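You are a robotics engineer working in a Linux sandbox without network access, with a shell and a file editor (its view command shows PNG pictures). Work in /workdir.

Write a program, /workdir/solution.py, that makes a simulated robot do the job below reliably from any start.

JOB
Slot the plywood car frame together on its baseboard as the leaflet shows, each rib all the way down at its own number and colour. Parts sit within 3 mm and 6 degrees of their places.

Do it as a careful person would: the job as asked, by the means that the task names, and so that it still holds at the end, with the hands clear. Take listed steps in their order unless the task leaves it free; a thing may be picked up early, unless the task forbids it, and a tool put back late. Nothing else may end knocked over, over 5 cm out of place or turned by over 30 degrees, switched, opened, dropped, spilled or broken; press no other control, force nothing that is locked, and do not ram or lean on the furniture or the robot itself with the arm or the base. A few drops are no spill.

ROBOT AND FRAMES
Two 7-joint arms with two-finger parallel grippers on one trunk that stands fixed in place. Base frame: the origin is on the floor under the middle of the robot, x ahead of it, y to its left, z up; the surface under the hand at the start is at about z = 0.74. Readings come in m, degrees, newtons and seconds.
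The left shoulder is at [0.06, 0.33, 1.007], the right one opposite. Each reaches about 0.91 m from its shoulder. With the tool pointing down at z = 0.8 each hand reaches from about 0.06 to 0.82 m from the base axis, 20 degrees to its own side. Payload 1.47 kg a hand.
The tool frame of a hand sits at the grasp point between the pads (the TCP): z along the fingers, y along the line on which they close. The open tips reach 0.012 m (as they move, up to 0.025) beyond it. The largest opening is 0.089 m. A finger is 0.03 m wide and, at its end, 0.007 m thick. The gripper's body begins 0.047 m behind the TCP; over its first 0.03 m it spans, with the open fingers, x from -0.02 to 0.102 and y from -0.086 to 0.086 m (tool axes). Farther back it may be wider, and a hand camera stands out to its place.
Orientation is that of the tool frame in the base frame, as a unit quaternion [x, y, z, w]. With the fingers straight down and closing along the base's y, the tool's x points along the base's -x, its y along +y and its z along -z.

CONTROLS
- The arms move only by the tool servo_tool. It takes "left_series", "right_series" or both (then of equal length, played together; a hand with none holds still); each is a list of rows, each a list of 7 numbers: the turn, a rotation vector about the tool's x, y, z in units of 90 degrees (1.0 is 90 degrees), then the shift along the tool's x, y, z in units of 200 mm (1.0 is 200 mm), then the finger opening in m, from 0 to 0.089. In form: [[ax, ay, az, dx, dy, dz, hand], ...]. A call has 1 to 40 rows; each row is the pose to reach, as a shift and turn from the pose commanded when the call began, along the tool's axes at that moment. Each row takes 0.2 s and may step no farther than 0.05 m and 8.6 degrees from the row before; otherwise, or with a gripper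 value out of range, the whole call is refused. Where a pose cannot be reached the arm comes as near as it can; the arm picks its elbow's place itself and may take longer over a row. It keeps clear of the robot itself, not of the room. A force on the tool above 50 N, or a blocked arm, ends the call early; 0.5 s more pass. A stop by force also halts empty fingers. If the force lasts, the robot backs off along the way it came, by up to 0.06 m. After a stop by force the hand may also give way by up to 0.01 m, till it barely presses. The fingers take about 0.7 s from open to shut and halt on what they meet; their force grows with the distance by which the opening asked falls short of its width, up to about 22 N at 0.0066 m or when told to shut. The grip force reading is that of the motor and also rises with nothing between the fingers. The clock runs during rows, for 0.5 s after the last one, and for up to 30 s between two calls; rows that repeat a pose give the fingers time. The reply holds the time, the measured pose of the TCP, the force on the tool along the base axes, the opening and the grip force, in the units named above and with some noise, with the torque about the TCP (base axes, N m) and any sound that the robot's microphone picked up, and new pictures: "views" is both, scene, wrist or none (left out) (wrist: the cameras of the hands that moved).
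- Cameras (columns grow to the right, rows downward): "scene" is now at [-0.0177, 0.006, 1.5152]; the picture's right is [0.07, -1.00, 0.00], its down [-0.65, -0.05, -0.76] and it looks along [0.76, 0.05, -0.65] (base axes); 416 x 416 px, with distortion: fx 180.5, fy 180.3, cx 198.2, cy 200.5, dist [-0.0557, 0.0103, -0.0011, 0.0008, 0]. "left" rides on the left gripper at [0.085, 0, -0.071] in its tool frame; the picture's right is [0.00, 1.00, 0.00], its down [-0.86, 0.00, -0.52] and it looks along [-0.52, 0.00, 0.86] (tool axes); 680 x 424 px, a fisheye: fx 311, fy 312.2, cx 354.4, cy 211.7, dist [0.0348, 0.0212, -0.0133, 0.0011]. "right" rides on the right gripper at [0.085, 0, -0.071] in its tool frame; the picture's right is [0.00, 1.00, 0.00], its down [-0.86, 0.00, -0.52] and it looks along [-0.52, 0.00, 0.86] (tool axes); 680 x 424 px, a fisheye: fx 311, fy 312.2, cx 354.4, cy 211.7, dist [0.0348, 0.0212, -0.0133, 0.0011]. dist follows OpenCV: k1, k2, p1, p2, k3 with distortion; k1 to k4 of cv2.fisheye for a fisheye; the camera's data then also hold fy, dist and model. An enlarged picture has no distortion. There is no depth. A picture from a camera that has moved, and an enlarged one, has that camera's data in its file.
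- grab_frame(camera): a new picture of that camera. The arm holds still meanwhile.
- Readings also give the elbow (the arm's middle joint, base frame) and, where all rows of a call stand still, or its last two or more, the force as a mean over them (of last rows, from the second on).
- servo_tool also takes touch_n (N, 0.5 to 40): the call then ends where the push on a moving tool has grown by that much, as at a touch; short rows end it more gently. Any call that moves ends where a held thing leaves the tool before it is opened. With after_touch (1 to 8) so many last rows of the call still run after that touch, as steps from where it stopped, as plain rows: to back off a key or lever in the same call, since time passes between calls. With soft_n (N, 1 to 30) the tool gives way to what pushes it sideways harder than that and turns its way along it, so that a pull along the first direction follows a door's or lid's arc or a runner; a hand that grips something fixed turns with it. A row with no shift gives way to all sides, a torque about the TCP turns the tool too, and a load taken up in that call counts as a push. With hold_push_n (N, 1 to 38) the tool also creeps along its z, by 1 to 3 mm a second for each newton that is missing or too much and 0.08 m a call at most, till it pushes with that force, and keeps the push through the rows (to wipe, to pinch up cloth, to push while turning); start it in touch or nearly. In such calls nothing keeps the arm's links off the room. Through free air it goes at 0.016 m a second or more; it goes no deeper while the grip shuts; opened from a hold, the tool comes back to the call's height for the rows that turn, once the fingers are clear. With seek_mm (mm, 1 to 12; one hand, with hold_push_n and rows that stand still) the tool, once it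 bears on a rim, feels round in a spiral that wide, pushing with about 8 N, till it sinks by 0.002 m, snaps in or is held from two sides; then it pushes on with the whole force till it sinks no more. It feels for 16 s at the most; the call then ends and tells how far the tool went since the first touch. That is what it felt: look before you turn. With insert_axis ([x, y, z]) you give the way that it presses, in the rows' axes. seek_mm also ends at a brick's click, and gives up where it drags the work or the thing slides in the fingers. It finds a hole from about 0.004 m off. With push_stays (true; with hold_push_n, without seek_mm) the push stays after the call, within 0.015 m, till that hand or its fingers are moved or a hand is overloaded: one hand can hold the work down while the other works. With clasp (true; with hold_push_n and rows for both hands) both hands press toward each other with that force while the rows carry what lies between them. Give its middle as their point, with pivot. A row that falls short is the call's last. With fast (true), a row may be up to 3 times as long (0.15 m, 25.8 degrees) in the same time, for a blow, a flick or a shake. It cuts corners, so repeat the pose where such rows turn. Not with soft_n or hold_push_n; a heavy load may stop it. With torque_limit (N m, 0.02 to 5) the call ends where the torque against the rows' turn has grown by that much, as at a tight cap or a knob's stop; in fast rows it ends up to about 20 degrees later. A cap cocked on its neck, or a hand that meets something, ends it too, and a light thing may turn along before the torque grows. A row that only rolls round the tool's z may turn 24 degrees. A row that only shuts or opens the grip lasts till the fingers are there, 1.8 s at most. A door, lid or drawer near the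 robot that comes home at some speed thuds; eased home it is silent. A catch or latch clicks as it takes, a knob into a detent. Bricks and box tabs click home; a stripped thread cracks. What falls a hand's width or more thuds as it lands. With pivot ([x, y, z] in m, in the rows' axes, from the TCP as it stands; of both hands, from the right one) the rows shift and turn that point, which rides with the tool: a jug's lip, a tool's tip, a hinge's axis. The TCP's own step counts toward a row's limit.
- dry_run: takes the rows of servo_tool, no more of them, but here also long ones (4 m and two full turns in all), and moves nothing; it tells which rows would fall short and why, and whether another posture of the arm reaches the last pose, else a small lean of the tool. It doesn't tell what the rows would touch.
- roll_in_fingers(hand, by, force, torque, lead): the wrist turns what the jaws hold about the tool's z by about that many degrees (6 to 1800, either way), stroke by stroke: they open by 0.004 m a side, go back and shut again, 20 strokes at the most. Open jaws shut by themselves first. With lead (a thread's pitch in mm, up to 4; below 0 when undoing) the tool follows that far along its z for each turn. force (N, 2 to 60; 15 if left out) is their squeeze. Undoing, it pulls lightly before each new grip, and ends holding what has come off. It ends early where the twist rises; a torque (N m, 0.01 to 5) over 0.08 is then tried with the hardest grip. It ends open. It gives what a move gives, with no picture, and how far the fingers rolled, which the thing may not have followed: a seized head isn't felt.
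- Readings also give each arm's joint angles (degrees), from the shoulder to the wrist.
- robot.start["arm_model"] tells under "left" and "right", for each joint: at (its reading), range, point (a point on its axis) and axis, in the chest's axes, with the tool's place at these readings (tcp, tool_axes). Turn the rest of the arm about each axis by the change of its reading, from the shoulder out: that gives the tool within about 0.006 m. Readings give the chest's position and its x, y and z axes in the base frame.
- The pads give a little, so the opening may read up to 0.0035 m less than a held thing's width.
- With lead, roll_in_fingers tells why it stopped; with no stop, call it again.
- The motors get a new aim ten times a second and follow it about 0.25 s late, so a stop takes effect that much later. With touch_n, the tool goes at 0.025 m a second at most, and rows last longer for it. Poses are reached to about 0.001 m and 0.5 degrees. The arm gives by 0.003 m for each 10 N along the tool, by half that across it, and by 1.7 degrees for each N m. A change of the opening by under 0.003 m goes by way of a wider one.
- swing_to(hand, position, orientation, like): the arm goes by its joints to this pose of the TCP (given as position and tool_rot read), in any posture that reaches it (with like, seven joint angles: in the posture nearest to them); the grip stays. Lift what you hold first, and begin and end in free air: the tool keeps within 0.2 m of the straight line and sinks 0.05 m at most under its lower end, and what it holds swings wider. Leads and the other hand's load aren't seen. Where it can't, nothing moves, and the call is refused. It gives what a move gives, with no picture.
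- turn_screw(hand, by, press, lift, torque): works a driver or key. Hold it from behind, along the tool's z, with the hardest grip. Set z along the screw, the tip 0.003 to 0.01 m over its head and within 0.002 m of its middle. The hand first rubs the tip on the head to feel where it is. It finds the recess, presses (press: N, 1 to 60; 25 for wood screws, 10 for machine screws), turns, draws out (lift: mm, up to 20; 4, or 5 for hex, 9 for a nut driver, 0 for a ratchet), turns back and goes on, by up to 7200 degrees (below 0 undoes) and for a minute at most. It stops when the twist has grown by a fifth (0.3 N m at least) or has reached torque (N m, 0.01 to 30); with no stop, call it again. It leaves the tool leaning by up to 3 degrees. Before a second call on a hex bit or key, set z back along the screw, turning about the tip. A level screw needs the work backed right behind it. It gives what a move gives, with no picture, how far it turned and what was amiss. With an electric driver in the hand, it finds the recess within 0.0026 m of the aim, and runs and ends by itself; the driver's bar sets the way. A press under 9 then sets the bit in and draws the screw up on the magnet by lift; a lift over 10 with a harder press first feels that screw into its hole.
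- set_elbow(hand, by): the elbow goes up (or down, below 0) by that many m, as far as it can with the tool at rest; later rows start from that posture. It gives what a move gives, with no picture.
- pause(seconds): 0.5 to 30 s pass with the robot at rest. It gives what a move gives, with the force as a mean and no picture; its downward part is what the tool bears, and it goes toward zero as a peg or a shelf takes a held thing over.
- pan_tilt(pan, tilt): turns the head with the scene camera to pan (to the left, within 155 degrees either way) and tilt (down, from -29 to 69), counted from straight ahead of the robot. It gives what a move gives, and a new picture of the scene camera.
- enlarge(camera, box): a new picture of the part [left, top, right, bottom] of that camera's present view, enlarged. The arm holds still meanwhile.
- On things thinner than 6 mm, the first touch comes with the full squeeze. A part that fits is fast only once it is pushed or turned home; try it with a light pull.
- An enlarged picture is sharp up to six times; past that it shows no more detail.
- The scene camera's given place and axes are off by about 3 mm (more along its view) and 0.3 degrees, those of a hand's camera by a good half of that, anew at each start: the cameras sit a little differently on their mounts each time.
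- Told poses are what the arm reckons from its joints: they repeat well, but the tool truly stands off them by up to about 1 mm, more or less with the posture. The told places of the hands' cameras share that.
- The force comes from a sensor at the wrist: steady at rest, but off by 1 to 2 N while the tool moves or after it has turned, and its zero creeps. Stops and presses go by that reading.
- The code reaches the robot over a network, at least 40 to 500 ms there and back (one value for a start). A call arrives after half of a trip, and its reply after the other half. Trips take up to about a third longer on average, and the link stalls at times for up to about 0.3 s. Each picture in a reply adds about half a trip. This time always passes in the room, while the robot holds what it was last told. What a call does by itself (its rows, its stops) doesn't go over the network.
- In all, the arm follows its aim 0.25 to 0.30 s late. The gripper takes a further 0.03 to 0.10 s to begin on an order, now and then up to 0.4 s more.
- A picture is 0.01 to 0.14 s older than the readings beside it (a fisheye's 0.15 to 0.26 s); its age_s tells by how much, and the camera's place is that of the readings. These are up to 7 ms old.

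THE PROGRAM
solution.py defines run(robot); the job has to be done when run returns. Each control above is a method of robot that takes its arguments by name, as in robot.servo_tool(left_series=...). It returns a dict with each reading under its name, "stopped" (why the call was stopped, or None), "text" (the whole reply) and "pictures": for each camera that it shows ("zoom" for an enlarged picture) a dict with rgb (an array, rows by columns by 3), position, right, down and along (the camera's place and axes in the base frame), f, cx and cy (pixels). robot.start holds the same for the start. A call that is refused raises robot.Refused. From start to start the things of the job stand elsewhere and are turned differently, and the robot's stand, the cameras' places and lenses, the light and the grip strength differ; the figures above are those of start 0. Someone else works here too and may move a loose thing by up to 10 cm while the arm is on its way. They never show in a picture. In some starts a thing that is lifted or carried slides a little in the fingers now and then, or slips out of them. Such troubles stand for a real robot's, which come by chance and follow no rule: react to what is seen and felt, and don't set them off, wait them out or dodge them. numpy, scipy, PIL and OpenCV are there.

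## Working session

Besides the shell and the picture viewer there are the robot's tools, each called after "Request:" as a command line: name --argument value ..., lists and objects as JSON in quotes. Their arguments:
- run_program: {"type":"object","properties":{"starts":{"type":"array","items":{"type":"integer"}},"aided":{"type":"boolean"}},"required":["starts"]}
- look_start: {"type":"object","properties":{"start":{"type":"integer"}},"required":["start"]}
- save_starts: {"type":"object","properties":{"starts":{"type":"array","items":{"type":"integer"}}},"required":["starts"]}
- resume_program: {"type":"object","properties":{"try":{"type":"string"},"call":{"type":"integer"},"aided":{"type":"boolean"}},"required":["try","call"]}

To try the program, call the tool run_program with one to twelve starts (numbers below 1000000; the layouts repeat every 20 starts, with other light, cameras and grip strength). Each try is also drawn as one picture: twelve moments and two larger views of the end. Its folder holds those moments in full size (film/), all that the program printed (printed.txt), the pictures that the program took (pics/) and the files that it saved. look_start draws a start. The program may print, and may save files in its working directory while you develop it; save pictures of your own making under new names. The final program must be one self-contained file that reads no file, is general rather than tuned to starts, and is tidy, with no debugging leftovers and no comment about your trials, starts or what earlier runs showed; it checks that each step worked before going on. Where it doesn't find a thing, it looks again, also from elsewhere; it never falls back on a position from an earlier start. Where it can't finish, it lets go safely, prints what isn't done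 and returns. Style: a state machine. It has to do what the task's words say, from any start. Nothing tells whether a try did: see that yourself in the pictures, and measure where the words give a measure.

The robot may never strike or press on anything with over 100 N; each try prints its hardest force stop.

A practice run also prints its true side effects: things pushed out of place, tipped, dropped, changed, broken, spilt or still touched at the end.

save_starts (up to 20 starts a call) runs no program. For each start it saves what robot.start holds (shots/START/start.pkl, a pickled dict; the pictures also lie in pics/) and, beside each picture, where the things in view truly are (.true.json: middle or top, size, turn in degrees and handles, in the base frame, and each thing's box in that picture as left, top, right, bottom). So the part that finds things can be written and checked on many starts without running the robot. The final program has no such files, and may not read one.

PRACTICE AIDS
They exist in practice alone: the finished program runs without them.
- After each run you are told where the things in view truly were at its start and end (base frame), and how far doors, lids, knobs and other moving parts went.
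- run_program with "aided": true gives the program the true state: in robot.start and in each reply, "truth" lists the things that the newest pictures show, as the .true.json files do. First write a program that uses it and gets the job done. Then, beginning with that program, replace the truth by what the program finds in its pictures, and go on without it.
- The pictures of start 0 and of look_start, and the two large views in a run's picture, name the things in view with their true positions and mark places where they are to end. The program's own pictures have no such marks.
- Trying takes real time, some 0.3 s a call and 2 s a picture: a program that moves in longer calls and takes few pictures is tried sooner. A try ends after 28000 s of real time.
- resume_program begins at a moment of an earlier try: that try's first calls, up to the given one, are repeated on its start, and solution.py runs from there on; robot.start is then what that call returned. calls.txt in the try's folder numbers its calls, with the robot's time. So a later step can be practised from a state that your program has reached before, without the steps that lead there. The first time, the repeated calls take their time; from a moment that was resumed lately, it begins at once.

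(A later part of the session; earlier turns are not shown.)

```bash
cd /workdir && ls && wc -l src/*.py && cat mk.py && cat mock1.py
```

```text
devio.py
devlib.py
devlib2.py
ds.py
dv.py
e1.py
e2.py
e3.py
e4.py
e5.py
ed.py
gt020.pkl
kin.py
lean.py
lg.py
mk.py
mk_aided.py
mkres.py
mock0.py
mock1.py
mock2.py
mock3.py
nt.py
pics
reach.py
rect.py
rp.py
rs.py
runs
scenes0.pkl
scenes1.pkl
sheet.py
shots
sm.py
solution.py
sp.py
src
src_018
src_020
src_023
src_026
start0
sv.py
t0.py
t1.py
t10.py
t11.py
t12.py
t13.py
t14.py
t15.py
t16.py
t17.py
t18.py
t19.py
t2.py
t20.py
t21.py
t22.py
t23.py
t24.py
t25.py
t26.py
t27.py
t28.py
t29.py
t3.py
t30.py
t31.py
t32.py
t33.py
t34.py
t35.py
t36.py
t37.py
t38.py
t39.py
t4.py
t40.py
t41.py
t42.py
t43.py
t44.py
t5.py
t6.py
t7.py
t8.py
t9.py
tab.py
v
    93 src/aided0.py
   125 src/aided1.py
   198 src/arm.py
    35 src/drop.py
   162 src/find.py
   116 src/fit.py
    84 src/geom.py
   282 src/grips.py
    69 src/head.py
     8 src/head0.py
   547 src/job.py
    52 src/kit.py
    74 src/parts.py
    35 src/res.py
   195 src/shape.py
    70 src/spy.py
   102 src/view.py
  2247 total
import sys
names=['head','geom','arm','kit','shape','view','fit','find','parts','grips','job']
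s='\n\n'.join(open(f'src/{n}.py').read() for n in names)
if 'final' in sys.argv: s=s.replace("    fit.outlines = outlines\n","")
else:
    for n in ['spy']+sys.argv[1:]: s+='\n\n'+open(f'src/{n}.py').read()
open('solution.py','w').write(s)
compile(s,'solution.py','exec');print(s.count('\n'),'lines')
import pickle,numpy as np,importlib.util,os,sys,json,glob
from scipy.spatial.transform import Rotation as Ro
os.chdir('/tmp')
sp=importlib.util.spec_from_file_location('s','/workdir/solution.py');m=importlib.util.module_from_spec(sp);sp.loader.exec_module(m)
class R:
    replay=1
    class Refused(Exception):pass
    def __init__(s,st):
        s.start=st;s.r=dict(st);s.k={h:m.Kinematics(st,h) for h in('left','right')};s.t=0;s.n=0
        s.p={h:m.pose(st[h+'_position'],Ro.from_quat(st[h+'_tool_rot']).as_rotvec()) for h in s.k}
    def put(s,h,p,check=True):
        s.p[h]=p;s.r[h+'_position']=p[:3,3];s.r[h+'_tool_rot']=Ro.from_matrix(p[:3,:3]).as_quat()
        m.ELBOW_ROOM=9;s.k[h].limits[3]=.3,3;q=s.k[h].inverse(p);m.ELBOW_ROOM=.51
        if q is None: print('   far',h,p[:3,3].round(3),s.n)
        else: s.r[h+'_joint angles']=np.degrees(q)
        d=np.linalg.norm((s.p['left']-s.p['right'])[:2,3])
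        if d<.19: print('   close',round(d,3),s.n)
    def reply(s,stop=None): s.n+=1;s.r.update(stopped=stop,text='',clock=s.t);return dict(s.r,pictures={})
    def swing_to(s,hand,position,orientation,like): s.t+=3.5;s.put(hand,m.pose(position,Ro.from_quat(orientation).as_rotvec()));return s.reply()
    def servo_tool(s,**kw):
        for h in s.k:
            rows=kw.get(h+'_series')
            if rows is None: continue
            assert 1<=len(rows)<=40;p0=last=s.p[h]
            for k,r in enumerate(rows):
                p=p0@m.pose(np.array(r[3:6])*.2,np.array(r[:3])*np.pi/2);d,a=m.gap(p,last);assert d<=.05 and a<=8.6,(d,a);last=p;s.t+=.2
                if k%3==0 or k==len(rows)-1: s.put(h,p)
            s.r[h+'_grip_width']=max(.006,rows[-1][6])
        s.t+=.5;return s.reply()
    def pause(s,seconds): s.t+=seconds;return s.reply()
    def grab_frame(s,camera): s.n+=1;return dict(pictures={camera:dict(s.start['pictures'][camera])},text='')
    def enlarge(s,camera,box): s.n+=1;assert min(box)>=0 and max(box)<=416;return dict(pictures={'zoom':dict(s.start['pictures']['scene'])},text='')
for n in map(int,sys.argv[1:]):
    st=pickle.load(open(f'/workdir/shots/{n}/start.pkl','rb'))
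    c=[e for f in glob.glob(f'/workdir/shots/{n}/pics/*true.json') for e in json.load(open(f))['things'] if e['name']=='blue taped rib'][0]['centre'];bx,by=c[0]-.035,c[1]-.245
    Y=dict(zip(('first','second')+m.COLOURS,(.19,-.19,.29,-.335,-.245,.38,-.29,.245,-.38,.335)))
    def find(b,*a):
        n=getattr(b,'name','board').split()[0]
        b.pose=m.level(bx,by,.772) if n=='board' else m.level(bx+.153,by+Y[n],.752,-np.pi/2) if n in('first','second') else m.level(bx+.035,by+Y[n],.752);return True
    m.find=find;m.guesses=lambda b,*a:(find(b),[b.pose])[1];m.wrong_colour=lambda*a:False;m.standing_poses=lambda*a:None;m.settle=lambda*a,**k:1;m.fit=lambda*a:[1]
    m.print=lambda *a:None if 'in its' in a[0] else print(*a)
    r=R(st);m.run(r);print([l.split()[3:5]+l.split()[-3:] for l in open('/tmp/dev.txt') if 'grasp>' in l and 'lean=0' not in l]);print(n,round(bx,3),round(by,3),'t',round(r.t),'calls',r.n)
```

```bash
cd /workdir && cat src/head.py src/geom.py src/arm.py src/kit.py
```

```text
"""Slots the plywood car frame together: both side profiles, then the ribs from front to rear.

The program knows the kit (outlines, colours, seats) and finds the baseboard and every part in its
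pictures. A state machine takes one part at a time: locate, grasp, lift, carry, align, insert,
release, verify. A part that is not where it was expected is searched for and taken again.

Lengths are in metres unless a name says otherwise. A part's frame has its origin in the middle of
its foot, x along it, y through its thickness and z up.
"""
import copy
import math
from collections import namedtuple
from functools import cached_property, lru_cache
from itertools import product

import cv2
import numpy as np
from scipy.spatial.transform import Rotation

MM = 0.001
TABLE_TOP = 0.74
MAT_TOP = TABLE_TOP + 12 * MM
BOARD_TOP = MAT_TOP + 20 * MM
WORK_AREA = ((0.25, 0.9), (-0.65, 0.7))

CARRY_HEIGHT = BOARD_TOP + 0.11  # of a carried part's foot
LOOK_HEIGHT = BOARD_TOP + 0.145  # of the tool, with the fingertips over everything
SWING_HEIGHT = BOARD_TOP + 0.2
MID_AIR_HEIGHT = BOARD_TOP + 0.28  # where a held part can be turned over
LIFT_SLACK = 40 * MM  # so much of a lift may slant, where the arm does not reach straight up
SPARE_REACH = (30 * MM, 15 * MM, 0.0, -10 * MM)  # at carrying height
HOVER = 14 * MM  # of a held part over the mouth of its slots
FREE_STRIDE, CARRY_STRIDE, LIFT_STRIDE, FEEL_STRIDE, PUSH_STRIDE = 45 * MM, 35 * MM, 12 * MM, 5 * MM, 2.5 * MM
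OPEN_WIDE, OPEN_TO_TAKE_OVER, OPEN_TO_RELEASE = 89 * MM, 30 * MM, 18 * MM
STEEPEST_PINCH = 28.0  # degrees between a rim's normal and the line of the pads' push
MOST_TILT = 55.0  # degrees of the tool from upright, near the table
SEATING_LEANS = (-32.0, 62.0)  # degrees of the tool from upright at the seat; above 0 the camera is on top
SCOOP_GAP, DEEPEST_SCOOP, SHOVE_RUN_UP = 2 * MM, 16 * MM, 5 * MM
# Ways to take a part: the angle between the pads and the faces (None for a grip on the rim), and the least depth.
SURE_TO_DOUBTFUL = ((0, 8 * MM), (15, 10 * MM), (30, 9 * MM), (40, 7 * MM), (None, 0.0), (50, 5 * MM))
ELBOW_BENDS = np.radians([30, 150])
ELBOW_ROOM = 0.51  # for elbow and wrist, to either side of the baseboard's middle
WRIST_ROOM = 0.19  # beyond the baseboard's middle, near the table
LIGHT_TOUCH, FIRM_TOUCH = 4.0, 8.0  # newtons
PUSHES = ((6.0, 0.0), (9.0, 0.0), (12.0, 1.5 * MM), (12.0, -1.5 * MM))  # newtons and offset, try after try
MOST_LEAN = 1.5 * MM  # of the side profiles, at half their height
MOST_TRIES = 24  # for each part

# Where a hand takes pictures from, round a point: ahead, toward its own side, and the left hand's yaw in degrees.
BOARD_OUTLOOKS = ((0.08, 0.33, -135), (0.05, 0.06, -135), (0.0, 0.1, 0), (0.02, 0.24, 30))
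TABLE_OUTLOOKS = ((0.1, 0.36, -135), (0.05, 0.05, -135), (-0.05, 0.08, 0), (-0.05, 0.32, 0), (0.0, 0.34, 75))
NEAR_OUTLOOKS = ((-0.02, 0.07, 0), (-0.02, -0.07, 0), (0.03, 0.0, -90), (-0.02, 0.02, -135))
WIDE_OUTLOOKS = ((0.08, -0.08, -135), (-0.03, -0.14, -45), (-0.03, 0.14, 20), (0.0, 0.07, 75))

BATCH = 300  # poses that are weighed at a time
LEVELS = 75.0  # steps in which a full match of colour is stored
GRAZING = 0.06
FAINTEST_EDGE = 0.04
FAINTEST_MARK = 0.35
GOOD_FIT = 0.45
NEAR, FAR = (4.0, 2.5, 1.5, 1.0), (8.0, 6.0, 4.0, 2.5, 1.5, 1.0)  # mm within which an edge is sought, round after round


class Trouble(Exception):
    """A step did not work; the state machine may try again."""


class Stuck(Exception):
    """The job cannot be finished."""
# ---------------------------------------------------------------- poses

ALONG, ACROSS, UP = np.eye(3)


def unit(vectors):
    return vectors / np.maximum(np.linalg.norm(vectors, axis=-1, keepdims=True), 1e-12)


def pose(position=(0.0, 0.0, 0.0), turn=(0.0, 0.0, 0.0)):
    """A 4 x 4 pose from a position and a rotation vector in radians."""
    matrix = np.eye(4)
    matrix[:3, :3] = cv2.Rodrigues(np.asarray(turn, float))[0]
    matrix[:3, 3] = position
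    return matrix


def level(x, y, z, yaw=0.0):
    return pose((x, y, z), (0.0, 0.0, yaw))


HALF_TURN = level(0.0, 0.0, 0.0, math.pi)


def inv(matrix):
    result = np.eye(4)
    result[:3, :3] = matrix[:3, :3].T
    result[:3, 3] = -matrix[:3, :3].T @ matrix[:3, 3]
    return result


def apply(matrix, points):
    return np.asarray(points, float) @ matrix[:3, :3].T + matrix[:3, 3]


def moved(matrix, shift):
    """The pose shifted along the base axes."""
    return pose(shift) @ matrix


def raised(matrix, height):
    return moved(matrix, (0.0, 0.0, height))


def at_height(matrix, z):
    return raised(matrix, z - matrix[2, 3])


def placed(matrix, position):
    return moved(matrix, position - matrix[:3, 3])


def backed_off(tool, distance):
    """The tool pose, drawn back as steeply as it can be without moving across its pads."""
    closing = tool[:3, 1]
    return moved(tool, distance * unit(UP - closing * closing[2] - 0.02 * tool[:3, 2]))


def turn_of(matrix):
    return Rotation.from_matrix(matrix[:3, :3]).as_rotvec()


def yaw_of(matrix):
    return math.atan2(matrix[1, 0], matrix[0, 0])


def gap(a, b):
    """Distance (m) and angle (degrees) between two poses."""
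    return np.linalg.norm(a[:3, 3] - b[:3, 3]), math.degrees(np.linalg.norm(turn_of(inv(a) @ b)))


def between(a, b, share):
    result = a @ pose(turn=turn_of(inv(a) @ b) * share)
    result[:3, 3] = a[:3, 3] + share * (b[:3, 3] - a[:3, 3])
    return result


def pointing_down(position, yaw_deg, lean_deg=0.0):
    """A tool pose with the fingers down.

    At yaw 0 the camera is on the far side of the hand. A lean tips the wrist away from the camera.
    """
    return (pose(position, (0.0, 0.0, math.radians(yaw_deg)))
            @ pose(turn=(0.0, -math.radians(lean_deg), 0.0)) @ pose(turn=(math.pi, 0.0, 0.0)))
# ---------------------------------------------------------------- arms

class Kinematics:
    """Forward and inverse kinematics of one arm, from the model that the robot gives."""

    def __init__(self, start, side):
        model = start["arm_model"][side]
        chest, axes = np.array(start["chest position"]), np.array(start["chest axes"])
        self.home = np.radians(model["at"])
        self.limits = np.radians(model["range"]) + (0.1, -0.1)
        self.limits[3] = ELBOW_BENDS
        self.points = np.array(model["point"]) @ axes + chest
        self.axes = np.array(model["axis"]) @ axes
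        self.axes /= np.linalg.norm(self.axes, axis=1)[:, None]
        self.tool = pose(np.array(model["tcp"]) @ axes + chest)
        self.tool[:3, :3] = Rotation.from_matrix((np.array(model["tool_axes"]) @ axes).T).as_matrix()
        self.middle = 0.0  # of the room for the elbow

    def forward(self, joints):
        """The tool's pose, and a point on each joint's axis with that axis."""
        chain, points, axes = np.eye(4), [], []
        for point, axis, angle in zip(self.points, self.axes, joints - self.home):
            points.append(chain[:3, :3] @ point + chain[:3, 3])
            axes.append(chain[:3, :3] @ axis)
            link = pose(turn=axis * angle)
            link[:3, 3] = point - link[:3, :3] @ point
            chain = chain @ link
        return chain @ self.tool, np.array(points), np.array(axes)

    def inverse(self, target):
        """Joint angles with the elbow straight over the line of reach, or None if out of easy reach."""
        reach = target[:3, 3] - 0.25 * target[:3, 2] - self.points[0]
        bearing = math.atan2(reach[1], reach[0])
        spin = (bearing - yaw_of(target) + math.pi) % (2 * math.pi) - math.pi
        sense = np.sign(self.axes[0][2])
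        joints = np.array([bearing * sense, 0.4, 0.0, 1.5, 0.0, 1.0, spin * sense])
        for _ in range(40):
            tool, points, axes = self.forward(joints)
            error = np.r_[target[:3, 3] - tool[:3, 3], 0.3 * turn_of(target @ inv(tool))]
            if np.linalg.norm(error) < 1e-4:
                inside = np.all((joints > self.limits[:, 0]) & (joints < self.limits[:, 1]))
                return joints if inside and np.all(np.abs(points[3:, 1] - self.middle) < ELBOW_ROOM) else None
            jacobian = np.vstack([np.cross(axes, tool[:3, 3] - points).T, 0.3 * axes.T])
            jacobian[:, 2] = 0.0
            step = jacobian.T @ np.linalg.solve(jacobian @ jacobian.T + 1e-5 * np.eye(6), error)
            joints = joints + step * min(1.0, 0.4 / np.abs(step).max())
        return None


class Arm:
    """One arm: keeps track of its commanded pose and turns paths into rows."""

    def __init__(self, robot, side):
        self.robot, self.side = robot, side
        self.outward = 1.0 if side == "left" else -1.0
        self.kinematics = Kinematics(robot.start, side)
        self.shoulder = self.kinematics.points[1]
        self.camera = Camera(robot.start["pictures"][side])
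        self.opening = OPEN_WIDE
        self.read(robot.start)
        self.aim = self.pose.copy()

    def read(self, reply):
        self.pose = pose(reply[self.side + "_position"],
                         Rotation.from_quat(reply[self.side + "_tool_rot"]).as_rotvec())
        self.force = np.array(reply[self.side + "_wrist_force"])
        self.torque = np.array(reply[self.side + "_torque"])
        self.width = reply[self.side + "_grip_width"]
        self.joints = np.radians(reply[self.side + "_joint angles"])

    def reaches(self, *targets):
        return all(self.kinematics.inverse(target) is not None for target in targets)

    def farther(self, target, distance):
        """The pose at the same height, that much farther from the shoulder."""
        return moved(target, distance * unit((target[:3, 3] - self.shoulder) * (1.0, 1.0, 0.0)))

    def within_reach(self, target):
        """The pose, shifted toward the shoulder or away from it as far as it takes to reach it."""
        for distance in sorted(np.arange(-20, 12) * 0.015, key=abs):
            if self.reaches(self.farther(target, distance)):
                return self.farther(target, distance)
        raise Trouble(f"the {self.side} arm cannot reach its next place")

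    def hand(self):
        return hand_at(self.pose, self.width)

    def limbs(self, joints):
        """The room that the arm takes up behind the hand."""
        tool, points, _ = self.kinematics.forward(joints)
        points = [points[1], points[3], points[4], points[6] - 40 * MM * tool[:3, 2]]
        return [limb(a, b) for a, b in zip(points, points[1:])]

    def bodies(self):
        return self.hand() + self.limbs(self.joints)

    def bodies_at(self, tool, opening):
        """The room that hand and arm would take up at that tool pose, or None if it is out of reach."""
        joints = self.kinematics.inverse(tool)
        return None if joints is None else hand_at(tool, opening) + self.limbs(joints)

    def elbow_tilt(self):
        """How far the plane of upper arm and forearm leans from upright, in degrees."""
        return abs(math.degrees(math.asin(self.kinematics.forward(self.joints)[2][3][2])))

    def swing(self, target):
        """Goes by the joints, through free air, to the posture that keeps the elbow tucked in."""
        target = self.within_reach(target)
        self.swing_as(target, self.kinematics.inverse(target))

    def swing_as(self, target, joints, splits=3):
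        """Swings to the pose in a posture like that one; by halves if the whole way is refused."""
        try:
            reply = self.robot.swing_to(
                hand=self.side, position=target[:3, 3].tolist(), like=np.degrees(joints).tolist(),
                orientation=Rotation.from_matrix(target[:3, :3]).as_quat().tolist())
        except self.robot.Refused:
            if not splits:
                raise
            halfway = (self.joints + joints) / 2
            stop = self.kinematics.forward(halfway)[0]
            self.swing_as(at_height(stop, max(stop[2, 3], min(self.aim[2, 3], target[2, 3]))), halfway, splits - 1)
            self.swing_as(target, joints, splits - 1)
            return
        self.read(reply)
        self.aim = self.pose.copy() if reply["stopped"] else target.copy()
        if reply["stopped"]:
            raise Trouble(f"the {self.side} arm was stopped: {reply['stopped']}")

    def steps(self, legs):
        """The poses of the rows along straight legs, each given as (pose, longest row)."""
        poses, last = [], self.aim
        for target, stride in legs:
            distance, angle = gap(last, target)
            count = math.ceil(max(distance / stride, angle / 7.0) - 1e-6)
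            poses += [between(last, target, (k + 1) / count) for k in range(count)]
            last = target
        return poses or [last]

    def play(self, poses, **options):
        """Runs rows through the poses. Returns False if the robot stopped them early."""
        for first in range(0, len(poses), 40):
            batch, back = poses[first:first + 40], inv(self.aim)
            rows = [[*(turn_of(back @ p) / (math.pi / 2)).tolist(), *((back @ p)[:3, 3] / 0.2).tolist(),
                     self.opening] for p in batch]
            reply = self.robot.servo_tool(**{self.side + "_series": rows}, **options)
            self.read(reply)
            if reply["stopped"]:
                if "on the row's line" in reply["stopped"]:
                    self.aim = self.nearest_on([self.aim] + batch)
                else:
                    self.aim = self.pose.copy()
                return False
            self.aim = batch[-1].copy()
        return True

    def nearest_on(self, poses):
        """The pose along the rows that lies nearest to where the tool is."""
        found = []
        for a, b in zip(poses, poses[1:]):
            line = b[:3, 3] - a[:3, 3]
            share = (self.pose[:3, 3] - a[:3, 3]) @ line / max(line @ line, 1e-12)
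            found.append(between(a, b, min(1.0, max(0.0, share))))
        return min(found, key=lambda p: np.linalg.norm(p[:3, 3] - self.pose[:3, 3]))

    def move(self, *targets, stride=FREE_STRIDE, opening=None):
        """Goes through free air by way of the poses, easing into the last one."""
        if opening is not None:
            self.opening = opening
        poses = self.steps([(target, stride) for target in targets])
        before = poses[-2] if len(poses) > 1 else self.aim
        if gap(before, poses[-1])[0] > 0.012:
            poses.insert(-1, between(before, poses[-1], 0.75))
        if not self.play(poses):
            raise Trouble(f"the {self.side} arm was stopped on its way")
        distance, angle = gap(self.aim, self.pose)
        if distance > 0.003 or angle > 1.2:
            self.aim = self.pose.copy()

    def travel(self, target, opening=None):
        """Takes the empty hand up, over everything, and down to the pose."""
        if np.allclose(self.aim, target, atol=0.003) and opening in (None, self.opening):
            return
        up = at_height(self.aim, max(self.aim[2, 3], LOOK_HEIGHT))
        if gap(up, target)[1] > 50 or self.elbow_tilt() > 6:
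            if self.aim[2, 3] < SWING_HEIGHT - 5 * MM:
                self.move(up, self.within_reach(at_height(up, SWING_HEIGHT)))
            self.swing(at_height(target, SWING_HEIGHT))
            up = self.aim
        self.move(up, at_height(target, max(target[2, 3], LOOK_HEIGHT)), target, opening=opening)

    def feel(self, legs, force):
        """Goes along the legs till the push grows by that force. Returns True at a touch."""
        return not self.play(self.steps(legs), touch_n=force)

    def grip(self, opening):
        self.opening = opening
        self.play([self.aim])
# ---------------------------------------------------------------- the kit

COLOURS = ("red", "orange", "yellow", "green", "teal", "blue", "purple", "black")
PLY = 6 * MM
GROOVE_X, GROOVE_DEPTH = 34 * MM, 8 * MM
STATIONS, PITCH = np.arange(-140, 141, 40) * MM, 40 * MM
SLOT_FLOOR, HALF_PROFILE = 28 * MM, 50 * MM  # heights on a side profile
DOT_X, DOT_RADIUS = -78.5 * MM, 5.3 * MM
HOLDER_MM = (28, 20, 0, 12)  # the blocks between which a part stands: length, thickness, foot and top
TAPE_HALF, TAPE_DROP = 13.5 * MM, 11 * MM

# The upper half-outline of each rib in mm, from its side to its crown.
RIB_SHOULDERS = {
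    "red": [(54, 29), (51, 37), (44, 42.4), (34, 45.3), (17, 47)],
    "orange": [(62, 39), (59, 47), (52, 52.2), (34, 55.3), (17, 57)],
    "yellow": [(65, 44), (62, 52), (55, 57.4), (34, 63.2), (17, 65)],
    "green": [(66, 44), (63, 52), (54, 59.2), (45, 82), (39, 86.5), (17, 89)],
    "teal": [(67, 44), (64, 52), (55, 59.2), (45, 89), (39, 93.5), (17, 96)],
    "blue": [(68, 44), (65, 52), (56, 59.2), (45, 83), (39, 87.5), (17, 90)],
    "purple": [(66, 44), (63, 52), (54, 59.2), (45, 68), (39, 72.7), (17, 75)],
    "black": [(58, 44), (55, 52), (48, 57.4), (34, 62.3), (17, 64)],
}
# The top line of a side profile in mm, from its front to its rear, before the slots are cut.
PROFILE_TOP = [(165, 34), (159, 44), (145.25, 50.5), (134.75, 54.7), (105.25, 62), (94.75, 65), (65.25, 70.5),
               (54.75, 74.5), (25.25, 91), (14.75, 95.5), (-14.75, 100.5), (-25.25, 101), (-54.75, 97),
               (-65.25, 94), (-94.75, 82.5), (-105.25, 79.5), (-134.75, 71), (-145.25, 68), (-159, 63.3), (-165, 53)]

# How each surface looks beside the white of the baseboard, in natural logarithms: red over green,
# blue over green, and the least and the most brightness.
SURFACES = {
    "red": (0.92, -0.03, -1.4, 0.2), "orange": (0.55, -0.84, -1.1, 0.3), "yellow": (0.13, -1.3, -0.9, 0.4),
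    "green": (-0.66, -0.57, -1.5, 0.2), "teal": (-0.98, 0.03, -1.2, 0.2), "blue": (-0.38, 0.63, -1.3, 0.2),
    "purple": (0.5, 0.82, -1.3, 0.2), "black": (0.0, 0.03, -1.2, -0.55), "white": (0.0, 0.0, -0.55, 0.5),
    "rim": (0.19, -0.12, -1.6, -0.45), "wood": (0.15, -0.31, -1.7, 0.1), "lit wood": (0.12, -0.24, 0.1, 0.6),
    "mat": (-0.115, -0.02, -1.6, 0.0),
}
RIM, LIT_WOOD = map(list(SURFACES).index, ("rim", "lit wood"))


def rib_outline(colour):
    shoulder = RIB_SHOULDERS[colour]
    side = shoulder[0][0]
    half = [(28.75, 0), (30.75, 3.5), (30.75, 20), (37.25, 20), (37.25, 3.5), (39.25, 0),
            (side - 5, 0), (side, 12)] + shoulder
    return np.array(half + [(-x, z) for x, z in reversed(half)]) * MM


def profile_outline():
    points, floor = [(-165, 1.5), (-163.5, 0), (163.5, 0), (165, 1.5)] + PROFILE_TOP[:2], SLOT_FLOOR / MM
    for (x0, z0), (x1, z1) in zip(PROFILE_TOP[2:-2:2], PROFILE_TOP[3:-2:2]):
        points += [(x0, z0), (x0 - 2, z0 - 3), (x0 - 2, floor), (x1 + 2, floor), (x1 + 2, z1 - 3), (x1, z1)]
    return np.array(points + PROFILE_TOP[-2:]) * MM
```

```bash
cd /workdir && cat src/job.py
```

```text
# ---------------------------------------------------------------- the job

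class Job:
    """The state machine. Each state is a method that returns the next state."""

    def __init__(self, robot):
        self.robot = robot
        self.arms = [Arm(robot, "left"), Arm(robot, "right")]
        self.head = robot.start["pictures"]["scene"]
        self.head_camera = Camera(self.head)
        self.board = Body(baseboard())
        self.holders = []
        self.todo, self.done = kit_parts(), []
        self.grip = self.relay = self.taken_from = None
        self.holding = False
        self.failed = []  # tool poses at which the part in work could not be taken
        self.found_in = []  # the views in which it was last found
        self.shoved = np.zeros(3)  # the way that it was last pushed
        self.tries = 0  # for the part in work
        self.misses = 0  # at seating it

    def run(self):
        state = self.survey
        while state is not None:
            try:
                state = state()
            except (Trouble, self.robot.Refused) as trouble:
                print(f"Trouble: {trouble}.")
                state = self.recover
            except Stuck as reason:
                self.give_up(reason)
                state = None

    # ------------------------------------------------------------ states

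    def survey(self):
        """Finds the baseboard, checks the cameras' mounts against it, and finds the parts."""
        pictures = self.robot.start["pictures"]
        views = [View(pictures[arm.side], arm.camera) for arm in self.arms] + [View(self.head, self.head_camera)]
        if (self.tries or not self.find_board(views)) and not self.find_board(self.look_everywhere()):
            raise Stuck("the baseboard was not found")
        for arm in self.arms:
            arm.kinematics.middle = self.board.pose[1, 3]
            self.park(arm)
        views = []
        for arm in self.arms:
            views += self.calibrate(arm)
        likely = []
        for part in self.todo:  # rough poses of all come first, since the parts hide one another
            poses = standing_poses(part.shape, MAT_TOP, views)
            likely.append(guesses(part, poses, views, self.bodies, (6, 2, 0), (0, 0, 2)))
            part.pose = next(iter(likely[-1]), None)
        for part, poses in zip(self.todo, likely):
            if not find(part, poses, views, self.bodies, (2, 1, 0.5), (0.1, 0.1, 0.6)):
                part.pose = None
        first, second = self.todo[:2]
        if first.pose is not None and second.pose is not None and first.pose[1, 3] < second.pose[1, 3]:
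            first.pose, second.pose = second.pose, first.pose
        view = self.look_from_head(0.45)
        fit([view], self.bodies, [Loose(view.camera, (3, 3, 4), 0.3)], self.bodies, (10, 8, 6, 4, 3, 2))
        self.head_camera = view.camera
        for part in (part for part in self.todo if part.pose is not None):
            part.home = part.pose
            self.holders += [Body(block(*HOLDER_MM), part.pose @ pose(ALONG * x)) for x in part.holders]
        return self.locate

    def locate(self):
        """Measures the next part from beside it and from over it."""
        part = self.part
        self.count_try()
        if part.pose is None:
            return self.search
        arm = self.plan_grasp()
        if arm is None:
            return self.shove
        self.failed.append(part.pose @ self.grip.entry)
        over = self.over(self.failed[-1])
        views, self.found_in = self.found_in, []
        for place in (self.beside(over), over):
            arm.travel(place, self.grip.opening)
            views.append(self.look(arm))
        self.failed.pop()
        expected, sunk = part.pose, MAT_TOP - part.lowest(part.pose)
        if abs(sunk) < 5 * MM and part.pose[2, 2] > 0.99:
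            poses = level(*expected[:2, 3], MAT_TOP, yaw_of(expected)), raised(expected, sunk)
            share = settle_best(part, poses, views[-2:], self.bodies, (3, 3, 0.1), (3, 0.4, 1.5))
            part.home = part.pose if share > GOOD_FIT else part.home
        else:
            share = fit(views, [part], [Loose(part, 4, 4, part.shape.middle)], self.bodies, FAR)[0]
        if share < GOOD_FIT or wrong_colour(part, views, self.bodies):
            part.pose = expected
            return self.search
        return self.verify if part.is_seated(self.board) else self.grasp

    def search(self):
        """Looks for a part that was moved or has fallen: first where it last was, then everywhere."""
        part = self.part
        for views in self.ever_wider_looks():
            if self.find_part(part, views):
                self.found_in = views
                self.measure_neighbours(views)
                return self.locate
        raise Stuck(f"the {part.name} was not found")

    def shove(self):
        """Pushes a part that no hand can get at into the open."""
        shove = Planner(self).shove(self.shoved)
        if shove is None:
            raise Stuck(f"no hand can get at the {self.part.name}")
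        arm, start, end = shove
        self.failed.append(start)
        self.take_turn(arm).travel(at_height(start, LOOK_HEIGHT), 0.0)
        if not arm.feel([(start, FEEL_STRIDE)], LIGHT_TOUCH):
            arm.feel([(end, FEEL_STRIDE)], FIRM_TOUCH)
            self.shoved = unit(end[:3, 3] - start[:3, 3])
            arm.move(between(arm.aim, start, 0.1), stride=LIFT_STRIDE)
        arm.move(at_height(arm.aim, LOOK_HEIGHT), stride=LIFT_STRIDE)
        return self.search

    def grasp(self):
        part, arm = self.part, self.arm
        if self.plan_grasp() is not arm:
            return self.locate
        self.failed.append(part.pose @ self.grip.entry)
        arm.travel(self.over(self.failed[-1]), self.grip.opening)
        self.take(arm, self.grip)
        self.holding, self.taken_from = True, part.pose
        if self.relay is None:
            self.failed.pop()
        return self.straighten if part.is_seated(self.board) else self.lift

    def lift(self):
        """Draws the part out and lifts it straight up."""
        out = backed_off(self.arm.aim, 14 * MM)
        self.arm.move(out, raised(self.part.over_all(out, self.grip), -LIFT_SLACK), self.carrying(out),
                      stride=LIFT_STRIDE)
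        self.check_held()
        return self.inspect if self.grip.is_scoop and self.relay is None else self.carry

    def inspect(self):
        """Shows the held part's face to the head, to measure how it sits in the fingers."""
        self.convey(Planner(self).showing(self.arm, self.grip, View(self.head, self.head_camera)))
        self.measure_aloft([self.arm])
        return self.carry

    def carry(self):
        if self.relay is not None:
            self.convey(self.relay.meeting @ self.grip.tool)
            return self.hand_over
        self.convey(self.carrying(self.seated_tool()))
        return self.align

    def hand_over(self):
        """Passes the part to the other hand, which takes it by its crown."""
        part, giver = self.part, self.arm
        meeting, taker, grip, turn = self.relay
        self.check_held()
        try:
            taker.move(taker.within_reach(at_height(taker.aim, MID_AIR_HEIGHT)), opening=OPEN_TO_TAKE_OVER)
            taker.swing(backed_off(meeting @ turn @ grip.tool, 0.1))
            self.measure_aloft(self.arms)
            part.pose = part.pose @ turn
            self.take(taker, grip)
            self.arm, self.grip, self.relay = taker, grip, None
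        finally:
            self.idle.grip(OPEN_WIDE if self.idle is giver else OPEN_TO_TAKE_OVER)
            self.idle.move(backed_off(self.idle.aim, 0.1), stride=LIFT_STRIDE)
            self.park(self.idle)
        return self.carry

    def align(self):
        """Measures the held part against the frame and brings it over its slots."""
        part, arm = self.part, self.arm
        for _ in range(4):
            self.check_held()
            views = [self.look(arm), self.look_from_head()]
            if not self.measure_frame(views):
                return self.follow_board
            self.measure_held(views, (0,), (1.2, 0.6, 4), (0.1, 0.8, 0.1), NEAR)
            hover = self.entering_tool(part.entry + HOVER)
            distance, angle = gap(arm.pose, hover)
            arm.move(at_height(hover, max(hover[2, 3], arm.aim[2, 3])), hover, stride=LIFT_STRIDE)
            if distance < 6 * MM and angle < 1.5:
                return self.insert
        raise Trouble(f"the {part.name} did not come to rest over its slots")

    def follow_board(self):
        """Finds the baseboard anew, with the part held high."""
        arm = self.arm
        self.count_try()
        views = [self.look_from_head(0.45)]
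        high = self.carrying(arm.aim)
        for place in (high, self.beside(high)):
            arm.move(place, stride=CARRY_STRIDE)
            views.append(self.look(arm))
        if not self.find_board(views) and not self.find_board(views + [self.look(self.idle)]):
            raise Stuck("the baseboard was not found again")
        self.park(self.idle)
        return self.carry

    def insert(self):
        """Pushes the part down till it bears on something; if that is too early, draws it out again."""
        part, arm = self.part, self.arm
        home, hover = self.seated_tool(), arm.aim
        stops = self.entering_tool(0.75 * part.catch), home, raised(home, -6 * MM)
        arm.feel([(stop, PUSH_STRIDE) for stop in stops], PUSHES[self.misses][0])
        self.check_held()
        if arm.pose[2, 3] - home[2, 3] < 0.55 * part.catch:
            return self.release
        arm.move(hover, stride=LIFT_STRIDE)
        raise Trouble(f"the {part.name} did not go into its slots")

    def straighten(self):
        """Shifts the seated rib along itself, which draws the side profiles upright."""
        arm = self.arm
        for _ in range(5):
            if not self.measure_frame([self.look(arm)]) or abs(self.profile_offset()[0]) < MOST_LEAN / 3:
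                break
            arm.feel([(moved(arm.aim, -0.5 * self.profile_offset()[0] * self.board.pose[:3, 0]), PUSH_STRIDE)],
                     LIGHT_TOUCH)
        return self.release

    def release(self):
        self.let_go()
        self.part.pose = self.board.pose @ self.part.seat
        return self.verify

    def verify(self):
        """Looks whether the part is all the way down in its place, and the frame upright."""
        part, arm = self.part, self.arm
        arm.travel(self.beside(at_height(arm.aim, max(arm.aim[2, 3], LOOK_HEIGHT))))
        views = [self.look(arm), self.look_from_head()]
        if not self.measure_frame(views) or settle(part, views, self.bodies, (2, 2, 3), (2, 1.5, 1)) < GOOD_FIT:
            self.count_try()
            return self.search
        if not part.is_seated(self.board):
            self.misses = min(self.misses + 1, len(PUSHES) - 1)
            return self.locate
        if isinstance(part, Rib) and abs(self.profile_offset()[0]) > MOST_LEAN and self.tries < MOST_TRIES / 2:
            self.count_try()
            return self.grasp
        print(f"The {part.name} is in its place.")
        self.done.append(Seated(self.todo.pop(0), self.board))
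        self.tries, self.misses, self.failed, self.shoved = 0, 0, [], np.zeros(3)
        return self.locate if self.todo else self.finish

    def recover(self):
        """After a step that failed: goes on with a part that is still held, or looks for it."""
        self.count_try()
        arm = self.arm
        if not self.holders or not self.todo:
            return self.survey if self.todo else self.finish
        arm.grip(arm.opening)
        if self.holding and arm.width > PLY / 2:
            self.misses = (self.misses + 1) % len(PUSHES)
            if not self.misses:
                return self.put_back
            return self.inspect if self.relay is None else self.carry
        if self.holding:
            self.part.pose = at_height(arm.pose @ inv(self.grip.tool), MAT_TOP)
        self.let_go()
        return self.search

    def put_back(self):
        """Returns the held part to where it came from, so that it can be taken anew."""
        upright = self.relay is None and self.part.home is not None
        down = (self.part.home if upright else self.taken_from) @ self.grip.tool
        self.convey(self.carrying(down))
        self.arm.feel([(raised(self.part.over_all(down, self.grip), -LIFT_SLACK), FEEL_STRIDE), (down, FEEL_STRIDE)],
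                      LIGHT_TOUCH)
        self.let_go()
        self.part.pose = down @ inv(self.grip.tool)
        return self.search

    def finish(self):
        for arm in self.arms:
            self.park(arm)
        print("The frame is complete.")

    def give_up(self, reason):
        """Puts a held part back where it came from, takes the hands away and tells what is left."""
        try:
            if self.holding:
                self.put_back()
            for arm in self.arms if self.board.pose is not None else ():
                self.park(arm)
        except (Trouble, self.robot.Refused) as trouble:
            print(f"Trouble: {trouble}.")
        left = ", ".join(part.name for part in self.todo) or "nothing"
        print(f"Not finished, because {reason}. Not in place: {left}.")

    # ------------------------------------------------------------ bookkeeping

    @property
    def part(self):
        return self.todo[0]

    @property
    def idle(self):
        return self.arms[self.arm is self.arms[0]]

    @property
    def bodies(self):
        return [body for body in [self.board] + self.done + self.todo if body.pose is not None]

    @property
    def profiles(self):
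        return [body for body in self.done if isinstance(body.part, Profile)]

    @property
    def middle(self):
        """The baseboard's middle, or the middle of the arms' reach while that is not known."""
        return (0.5, 0.0) if self.board.pose is None else self.board.pose[:2, 3]

    @property
    def mid_air(self):
        x, y = self.middle
        return np.array([x + 0.1 - self.part.shape.high[0], y, MID_AIR_HEIGHT])

    def levelled_board(self):
        return level(*self.board.pose[:2, 3], BOARD_TOP, yaw_of(self.board.pose))

    def profile_offset(self, height=HALF_PROFILE):
        return np.mean([profile.offset(UP * height) for profile in self.profiles], axis=0)

    def count_try(self):
        self.tries += 1
        if self.tries > MOST_TRIES:
            raise Stuck("too many tries have failed")

    def check_held(self):
        if self.arm.width < PLY / 2:
            raise Trouble(f"the {self.part.name} has slipped out of the fingers")

    # ------------------------------------------------------------ looking

    def look(self, arm):
        """A picture from that hand, once it has come to rest."""
        arm.read(self.robot.pause(seconds=0.5))
        picture = self.robot.grab_frame(camera=arm.side)["pictures"][arm.side]
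        return View(picture, arm.camera, arm.hand() + self.arms[arm is self.arms[0]].bodies())

    def look_from_head(self, reach=0.27, middle=None):
        """An enlarged picture from the head that shows that much all round a point, or round the frame's middle."""
        whole = View(self.head, self.head_camera)
        if middle is None:
            middle = self.board.pose[:3, 3] + UP * 0.04
        half = reach * self.head["f"] / np.linalg.norm(middle - whole.pose[:3, 3])
        u, v = np.clip(whole.project(middle[None])[0], half, np.array(whole.rgb.shape[1::-1]) - half)
        box = [int(side) for side in (u - half, v - half, u + half, v + half)]
        picture = self.robot.enlarge(camera="scene", box=box)["pictures"]["zoom"]
        return View(picture, copy.copy(self.head_camera), self.arms[0].bodies() + self.arms[1].bodies())

    def look_from(self, arm, x, y, yaw_deg):
        """A picture from over that place. The yaw is that of the left hand, and mirrored for the right."""
        arm.travel(arm.within_reach(pointing_down((x, y, SWING_HEIGHT), yaw_deg * arm.outward)))
        return self.look(arm)

    def look_round(self, arm, middle, outlooks):
        """Pictures from the outlooks round that point."""
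        self.take_turn(arm)
        return [self.look_from(arm, middle[0] + dx, middle[1] + dy * arm.outward, yaw) for dx, dy, yaw in outlooks]

    def look_everywhere(self):
        """Pictures of the whole table, from each hand in turn."""
        return [view for arm in self.arms for view in self.look_round(arm, self.middle, TABLE_OUTLOOKS)]

    def ever_wider_looks(self):
        """Sets of pictures: from round the place where the part last was, from farther out, and of everything."""
        if self.part.pose is not None:
            place = self.part.pose[:2, 3]
            arm = self.arms_by_side(place[1])[0]
            near = self.look_round(arm, place, NEAR_OUTLOOKS)
            yield near
            yield near[:2] + self.look_round(arm, place, WIDE_OUTLOOKS)
        yield self.look_everywhere()

    def calibrate(self, arm):
        """Fits a hand camera's mount and white to the baseboard, seen from three sides. Returns the views."""
        views = self.look_round(arm, self.middle, BOARD_OUTLOOKS)
        self.park(arm)
        self.board.pose = self.levelled_board()
        loose = [Loose(self.board, (10, 10, 0.5), (0.05, 0.05, 2)), Loose(arm.camera, (1.8, 1.8, 2.8), 0.2)]
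        if fit(views, [self.board], loose, [self.board], FAR)[0] < GOOD_FIT:
            raise Trouble("the baseboard is not where it was")
        points = apply(self.board.pose, [(x, station, 0.0) for x in (-0.055, 0.0, 0.06) for station in STATIONS])
        arm.camera.white = np.median(np.vstack([view.sample(view.project(points)[None])[0][view.sees(points, [])]
                                                for view in views]), axis=0)
        return views

    def find_board(self, views):
        poses = standing_poses(self.board.shape, BOARD_TOP, views)
        poses = guesses(self.board, poses, views, self.done, (5, 5, 0), (0, 0, 2))
        return find(self.board, poses, views, self.done, (3, 3, 0.5), (0.1, 0.1, 1.1))

    def find_part(self, part, views):
        """Looks for the part in any pose."""
        views = [view.without([body for body in self.bodies[1:] if body is not part]) for view in views]
        shape, spreads = part.shape, ((3, 2.5, 2.5), (3, 3, 3), FAR)
        poses = np.vstack([guesses(part, poses, views, self.bodies, (25 * shape.high[0] / 0.3, 4, 4), (6, 6, 6), 3)
                           for poses in (standing_poses(shape, MAT_TOP, views), *fallen_poses(shape, views))])
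        poses = np.vstack([poses @ flip for flip in part.flips])
        poses = unlike(shape, poses[np.argsort(-likeness(shape, poses, views))], 48)
        if not find(part, poses, views, self.bodies, *spreads):
            return False
        if isinstance(part, Profile):  # its slots also fit when it is taken to be one slot farther on
            poses = [part.pose @ flip @ pose(ALONG * x) for flip in part.flips[:2] for x in (0.0, PITCH, -PITCH)]
            find(part, poses, views, self.bodies, *spreads)
        fit(views, [part], [Loose(part, 6, 6, shape.middle)], self.bodies, FAR)
        return True

    def measure_neighbours(self, views):
        """Corrects the parts that wait near the part in work, which it may have tipped or knocked over."""
        for other in self.todo[1:]:
            if other.pose is not None and other.distance(self.part.skin).min() < 0.06:
                poses = [other.pose @ pose(turn=ALONG * math.radians(tip)) for tip in (0, 4, -4, 8, -8)]
                if not find(other, poses, views, self.bodies, (1, 0.7, 0.3), (1, 0.3, 0.5)):
                    self.find_part(other, views)

    def measure_frame(self, views):
        """Corrects the baseboard and the profiles from a hand's view, and with them the place of the head's."""
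        if self.holding:
            self.part.pose = self.arm.pose @ inv(self.grip.tool)
        expected = self.board.pose = self.levelled_board()
        if settle(self.board, views[:1], self.bodies, (2.5, 2.5, 0.4), (0.03, 0.03, 0.7)) < GOOD_FIT:
            self.board.pose = expected
            return False
        for profile in self.profiles:
            profile.on_board = profile.part.seat
            settle(profile, views[:1], self.bodies, (0.8, 0.2, 0.4), (1.5, 0.03, 0.05), about_foot=True)
        for view in views[1:]:
            fit([view], [self.board] + self.done, [Loose(view.camera, 2, 0.15)], self.bodies)
        return True

    def measure_aloft(self, arms):
        """Corrects the grip on a part in mid-air, from the head and from those hands."""
        shape = self.part.shape
        middle = apply(self.arm.pose @ inv(self.grip.tool), shape.middle)
        views = [self.look(arm) for arm in arms] + [self.look_from_head(shape.high[0] + 0.06, middle)]
        spreads = ((3, 0.8, 3), (0.5, 3, 0.5)) if self.grip.width == PLY else ((3, 3, 3), (4, 4, 4))
        self.measure_held(views, (0, 8, -8, 16, -16, 28, -28, 42, -42), *spreads, FAR)

    def measure_held(self, views, swivels_deg, *spreads):
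        """Corrects the grip from pictures of the held part, which may have swivelled that far between the pads."""
        part, arm = self.part, self.arm
        self.check_held()
        poses = [arm.pose @ pose(turn=ACROSS * swivel) @ inv(self.grip.tool) for swivel in np.radians(swivels_deg)]
        if settle_best(part, poses, views, self.bodies, *spreads) < GOOD_FIT:
            raise Trouble(f"the {part.name} is not in the fingers as expected")
        self.grip.tool = inv(part.pose) @ arm.pose

    # ------------------------------------------------------------ moving

    def arms_by_side(self, y):
        return self.arms if y > self.board.pose[1, 3] else self.arms[::-1]

    def take_turn(self, arm):
        """Gives the work to that arm, with the other out of its way."""
        if arm is not self.arm:
            self.park(self.arm)
            self.arm = arm
        return arm

    def rest(self, arm):
        """Where the hand waits, out of the other's way."""
        x, y = self.middle
        return arm.within_reach(pointing_down((max(x - 0.02, 0.5), y + 0.35 * arm.outward, SWING_HEIGHT), 0))

    def park(self, arm):
        arm.travel(self.rest(arm))

    def over(self, tool):
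        """The pose over everything from which the hand comes down to that tool pose."""
        back = backed_off(tool, 0.06)
        return self.arm.within_reach(at_height(back, max(back[2, 3], LOOK_HEIGHT)))

    def beside(self, tool):
        """A pose from which the camera sees the face of a part that lies under that tool pose."""
        way = unit(tool[:3, 1] * (1.0, 1.0, 0.0))
        return self.arm.within_reach(moved(tool, way * math.copysign(0.07, way @ (self.arm.shoulder - tool[:3, 3]))))

    def carrying(self, tool):
        return self.arm.within_reach(self.part.over_all(tool, self.grip))

    def aloft(self, tool):
        """The tool pose, moved to where the held part has room to turn."""
        x, y = tool[:2, 3]
        return self.arm.within_reach(placed(tool, (min(x, self.mid_air[0]), y, MID_AIR_HEIGHT)))

    def seated_tool(self):
        """The tool's pose with the held part in its place. A rib follows the slots in the profiles."""
        shift = np.zeros(3)
        if isinstance(self.part, Rib):
            shift[1] = self.profile_offset()[1]
        return self.board.pose @ pose(shift) @ self.part.seat @ self.grip.tool

    def entering_tool(self, height):
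        """The tool's pose with the held part that high over its place. A rib follows profiles that lean."""
        shift = PUSHES[self.misses][1]
        if isinstance(self.part, Rib):
            shift += self.profile_offset(SLOT_FLOOR)[0]
        return moved(self.seated_tool(), self.board.pose[:3, 0] * shift + UP * height)

    def convey(self, target):
        """Takes the held part over everything to that tool pose; a wide turn is made in mid-air."""
        arm = self.arm
        up = arm.aim if arm.aim[2, 3] > self.part.over_all(arm.aim, self.grip)[2, 3] - MM else self.carrying(arm.aim)
        if gap(up, target)[1] > 40:
            arm.move(up, self.aloft(up), stride=CARRY_STRIDE)
            arm.swing(self.aloft(target))
            up = arm.aim
        arm.move(up, target, stride=CARRY_STRIDE)

    def take(self, arm, grip):
        """Comes down on the part and closes the fingers on it."""
        part = self.part
        tool = part.pose @ grip.entry
        touched = arm.feel([(backed_off(tool, 0.04), FEEL_STRIDE), (tool, FEEL_STRIDE)], LIGHT_TOUCH)
        if touched and gap(arm.pose, tool)[0] > max(3 * MM, grip.depth - 15 * MM):
            raise Trouble(f"the hand met something on its way to the {part.name}")
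        arm.grip(0.0)
        widest = grip.opening - 3 * MM if grip.is_scoop else 2 * MM + 1.1 * grip.width
        if not 0.9 * grip.width - 2 * MM < arm.width < widest:
            raise Trouble(f"the fingers did not close on the {part.name}")
        off = inv(tool) @ arm.pose  # the pads draw the part into their middle, but don't shift it along them
        grip.tool = grip.tool @ pose(off[:3, 3] * (1.0, 0.0, 1.0), turn_of(off) * ACROSS)

    def let_go(self):
        arm = self.arm
        arm.grip(max(arm.opening, OPEN_TO_RELEASE, self.grip.opening if self.grip else 0.0))
        self.holding = False
        if arm.aim[2, 3] < LOOK_HEIGHT:
            back = backed_off(arm.aim, 0.04)
            arm.move(back, at_height(back, max(back[2, 3], LOOK_HEIGHT)), stride=CARRY_STRIDE)

    def plan_grasp(self):
        """Chooses the arm and the grip for the part as it stands or lies. Returns the arm, or None."""
        part, plan = self.part, Planner(self).plan()
        if plan is None:
            return None
        arm, part.pose, self.grip, self.relay = plan
        return self.take_turn(arm)


def run(robot):
    Job(robot).run()
```

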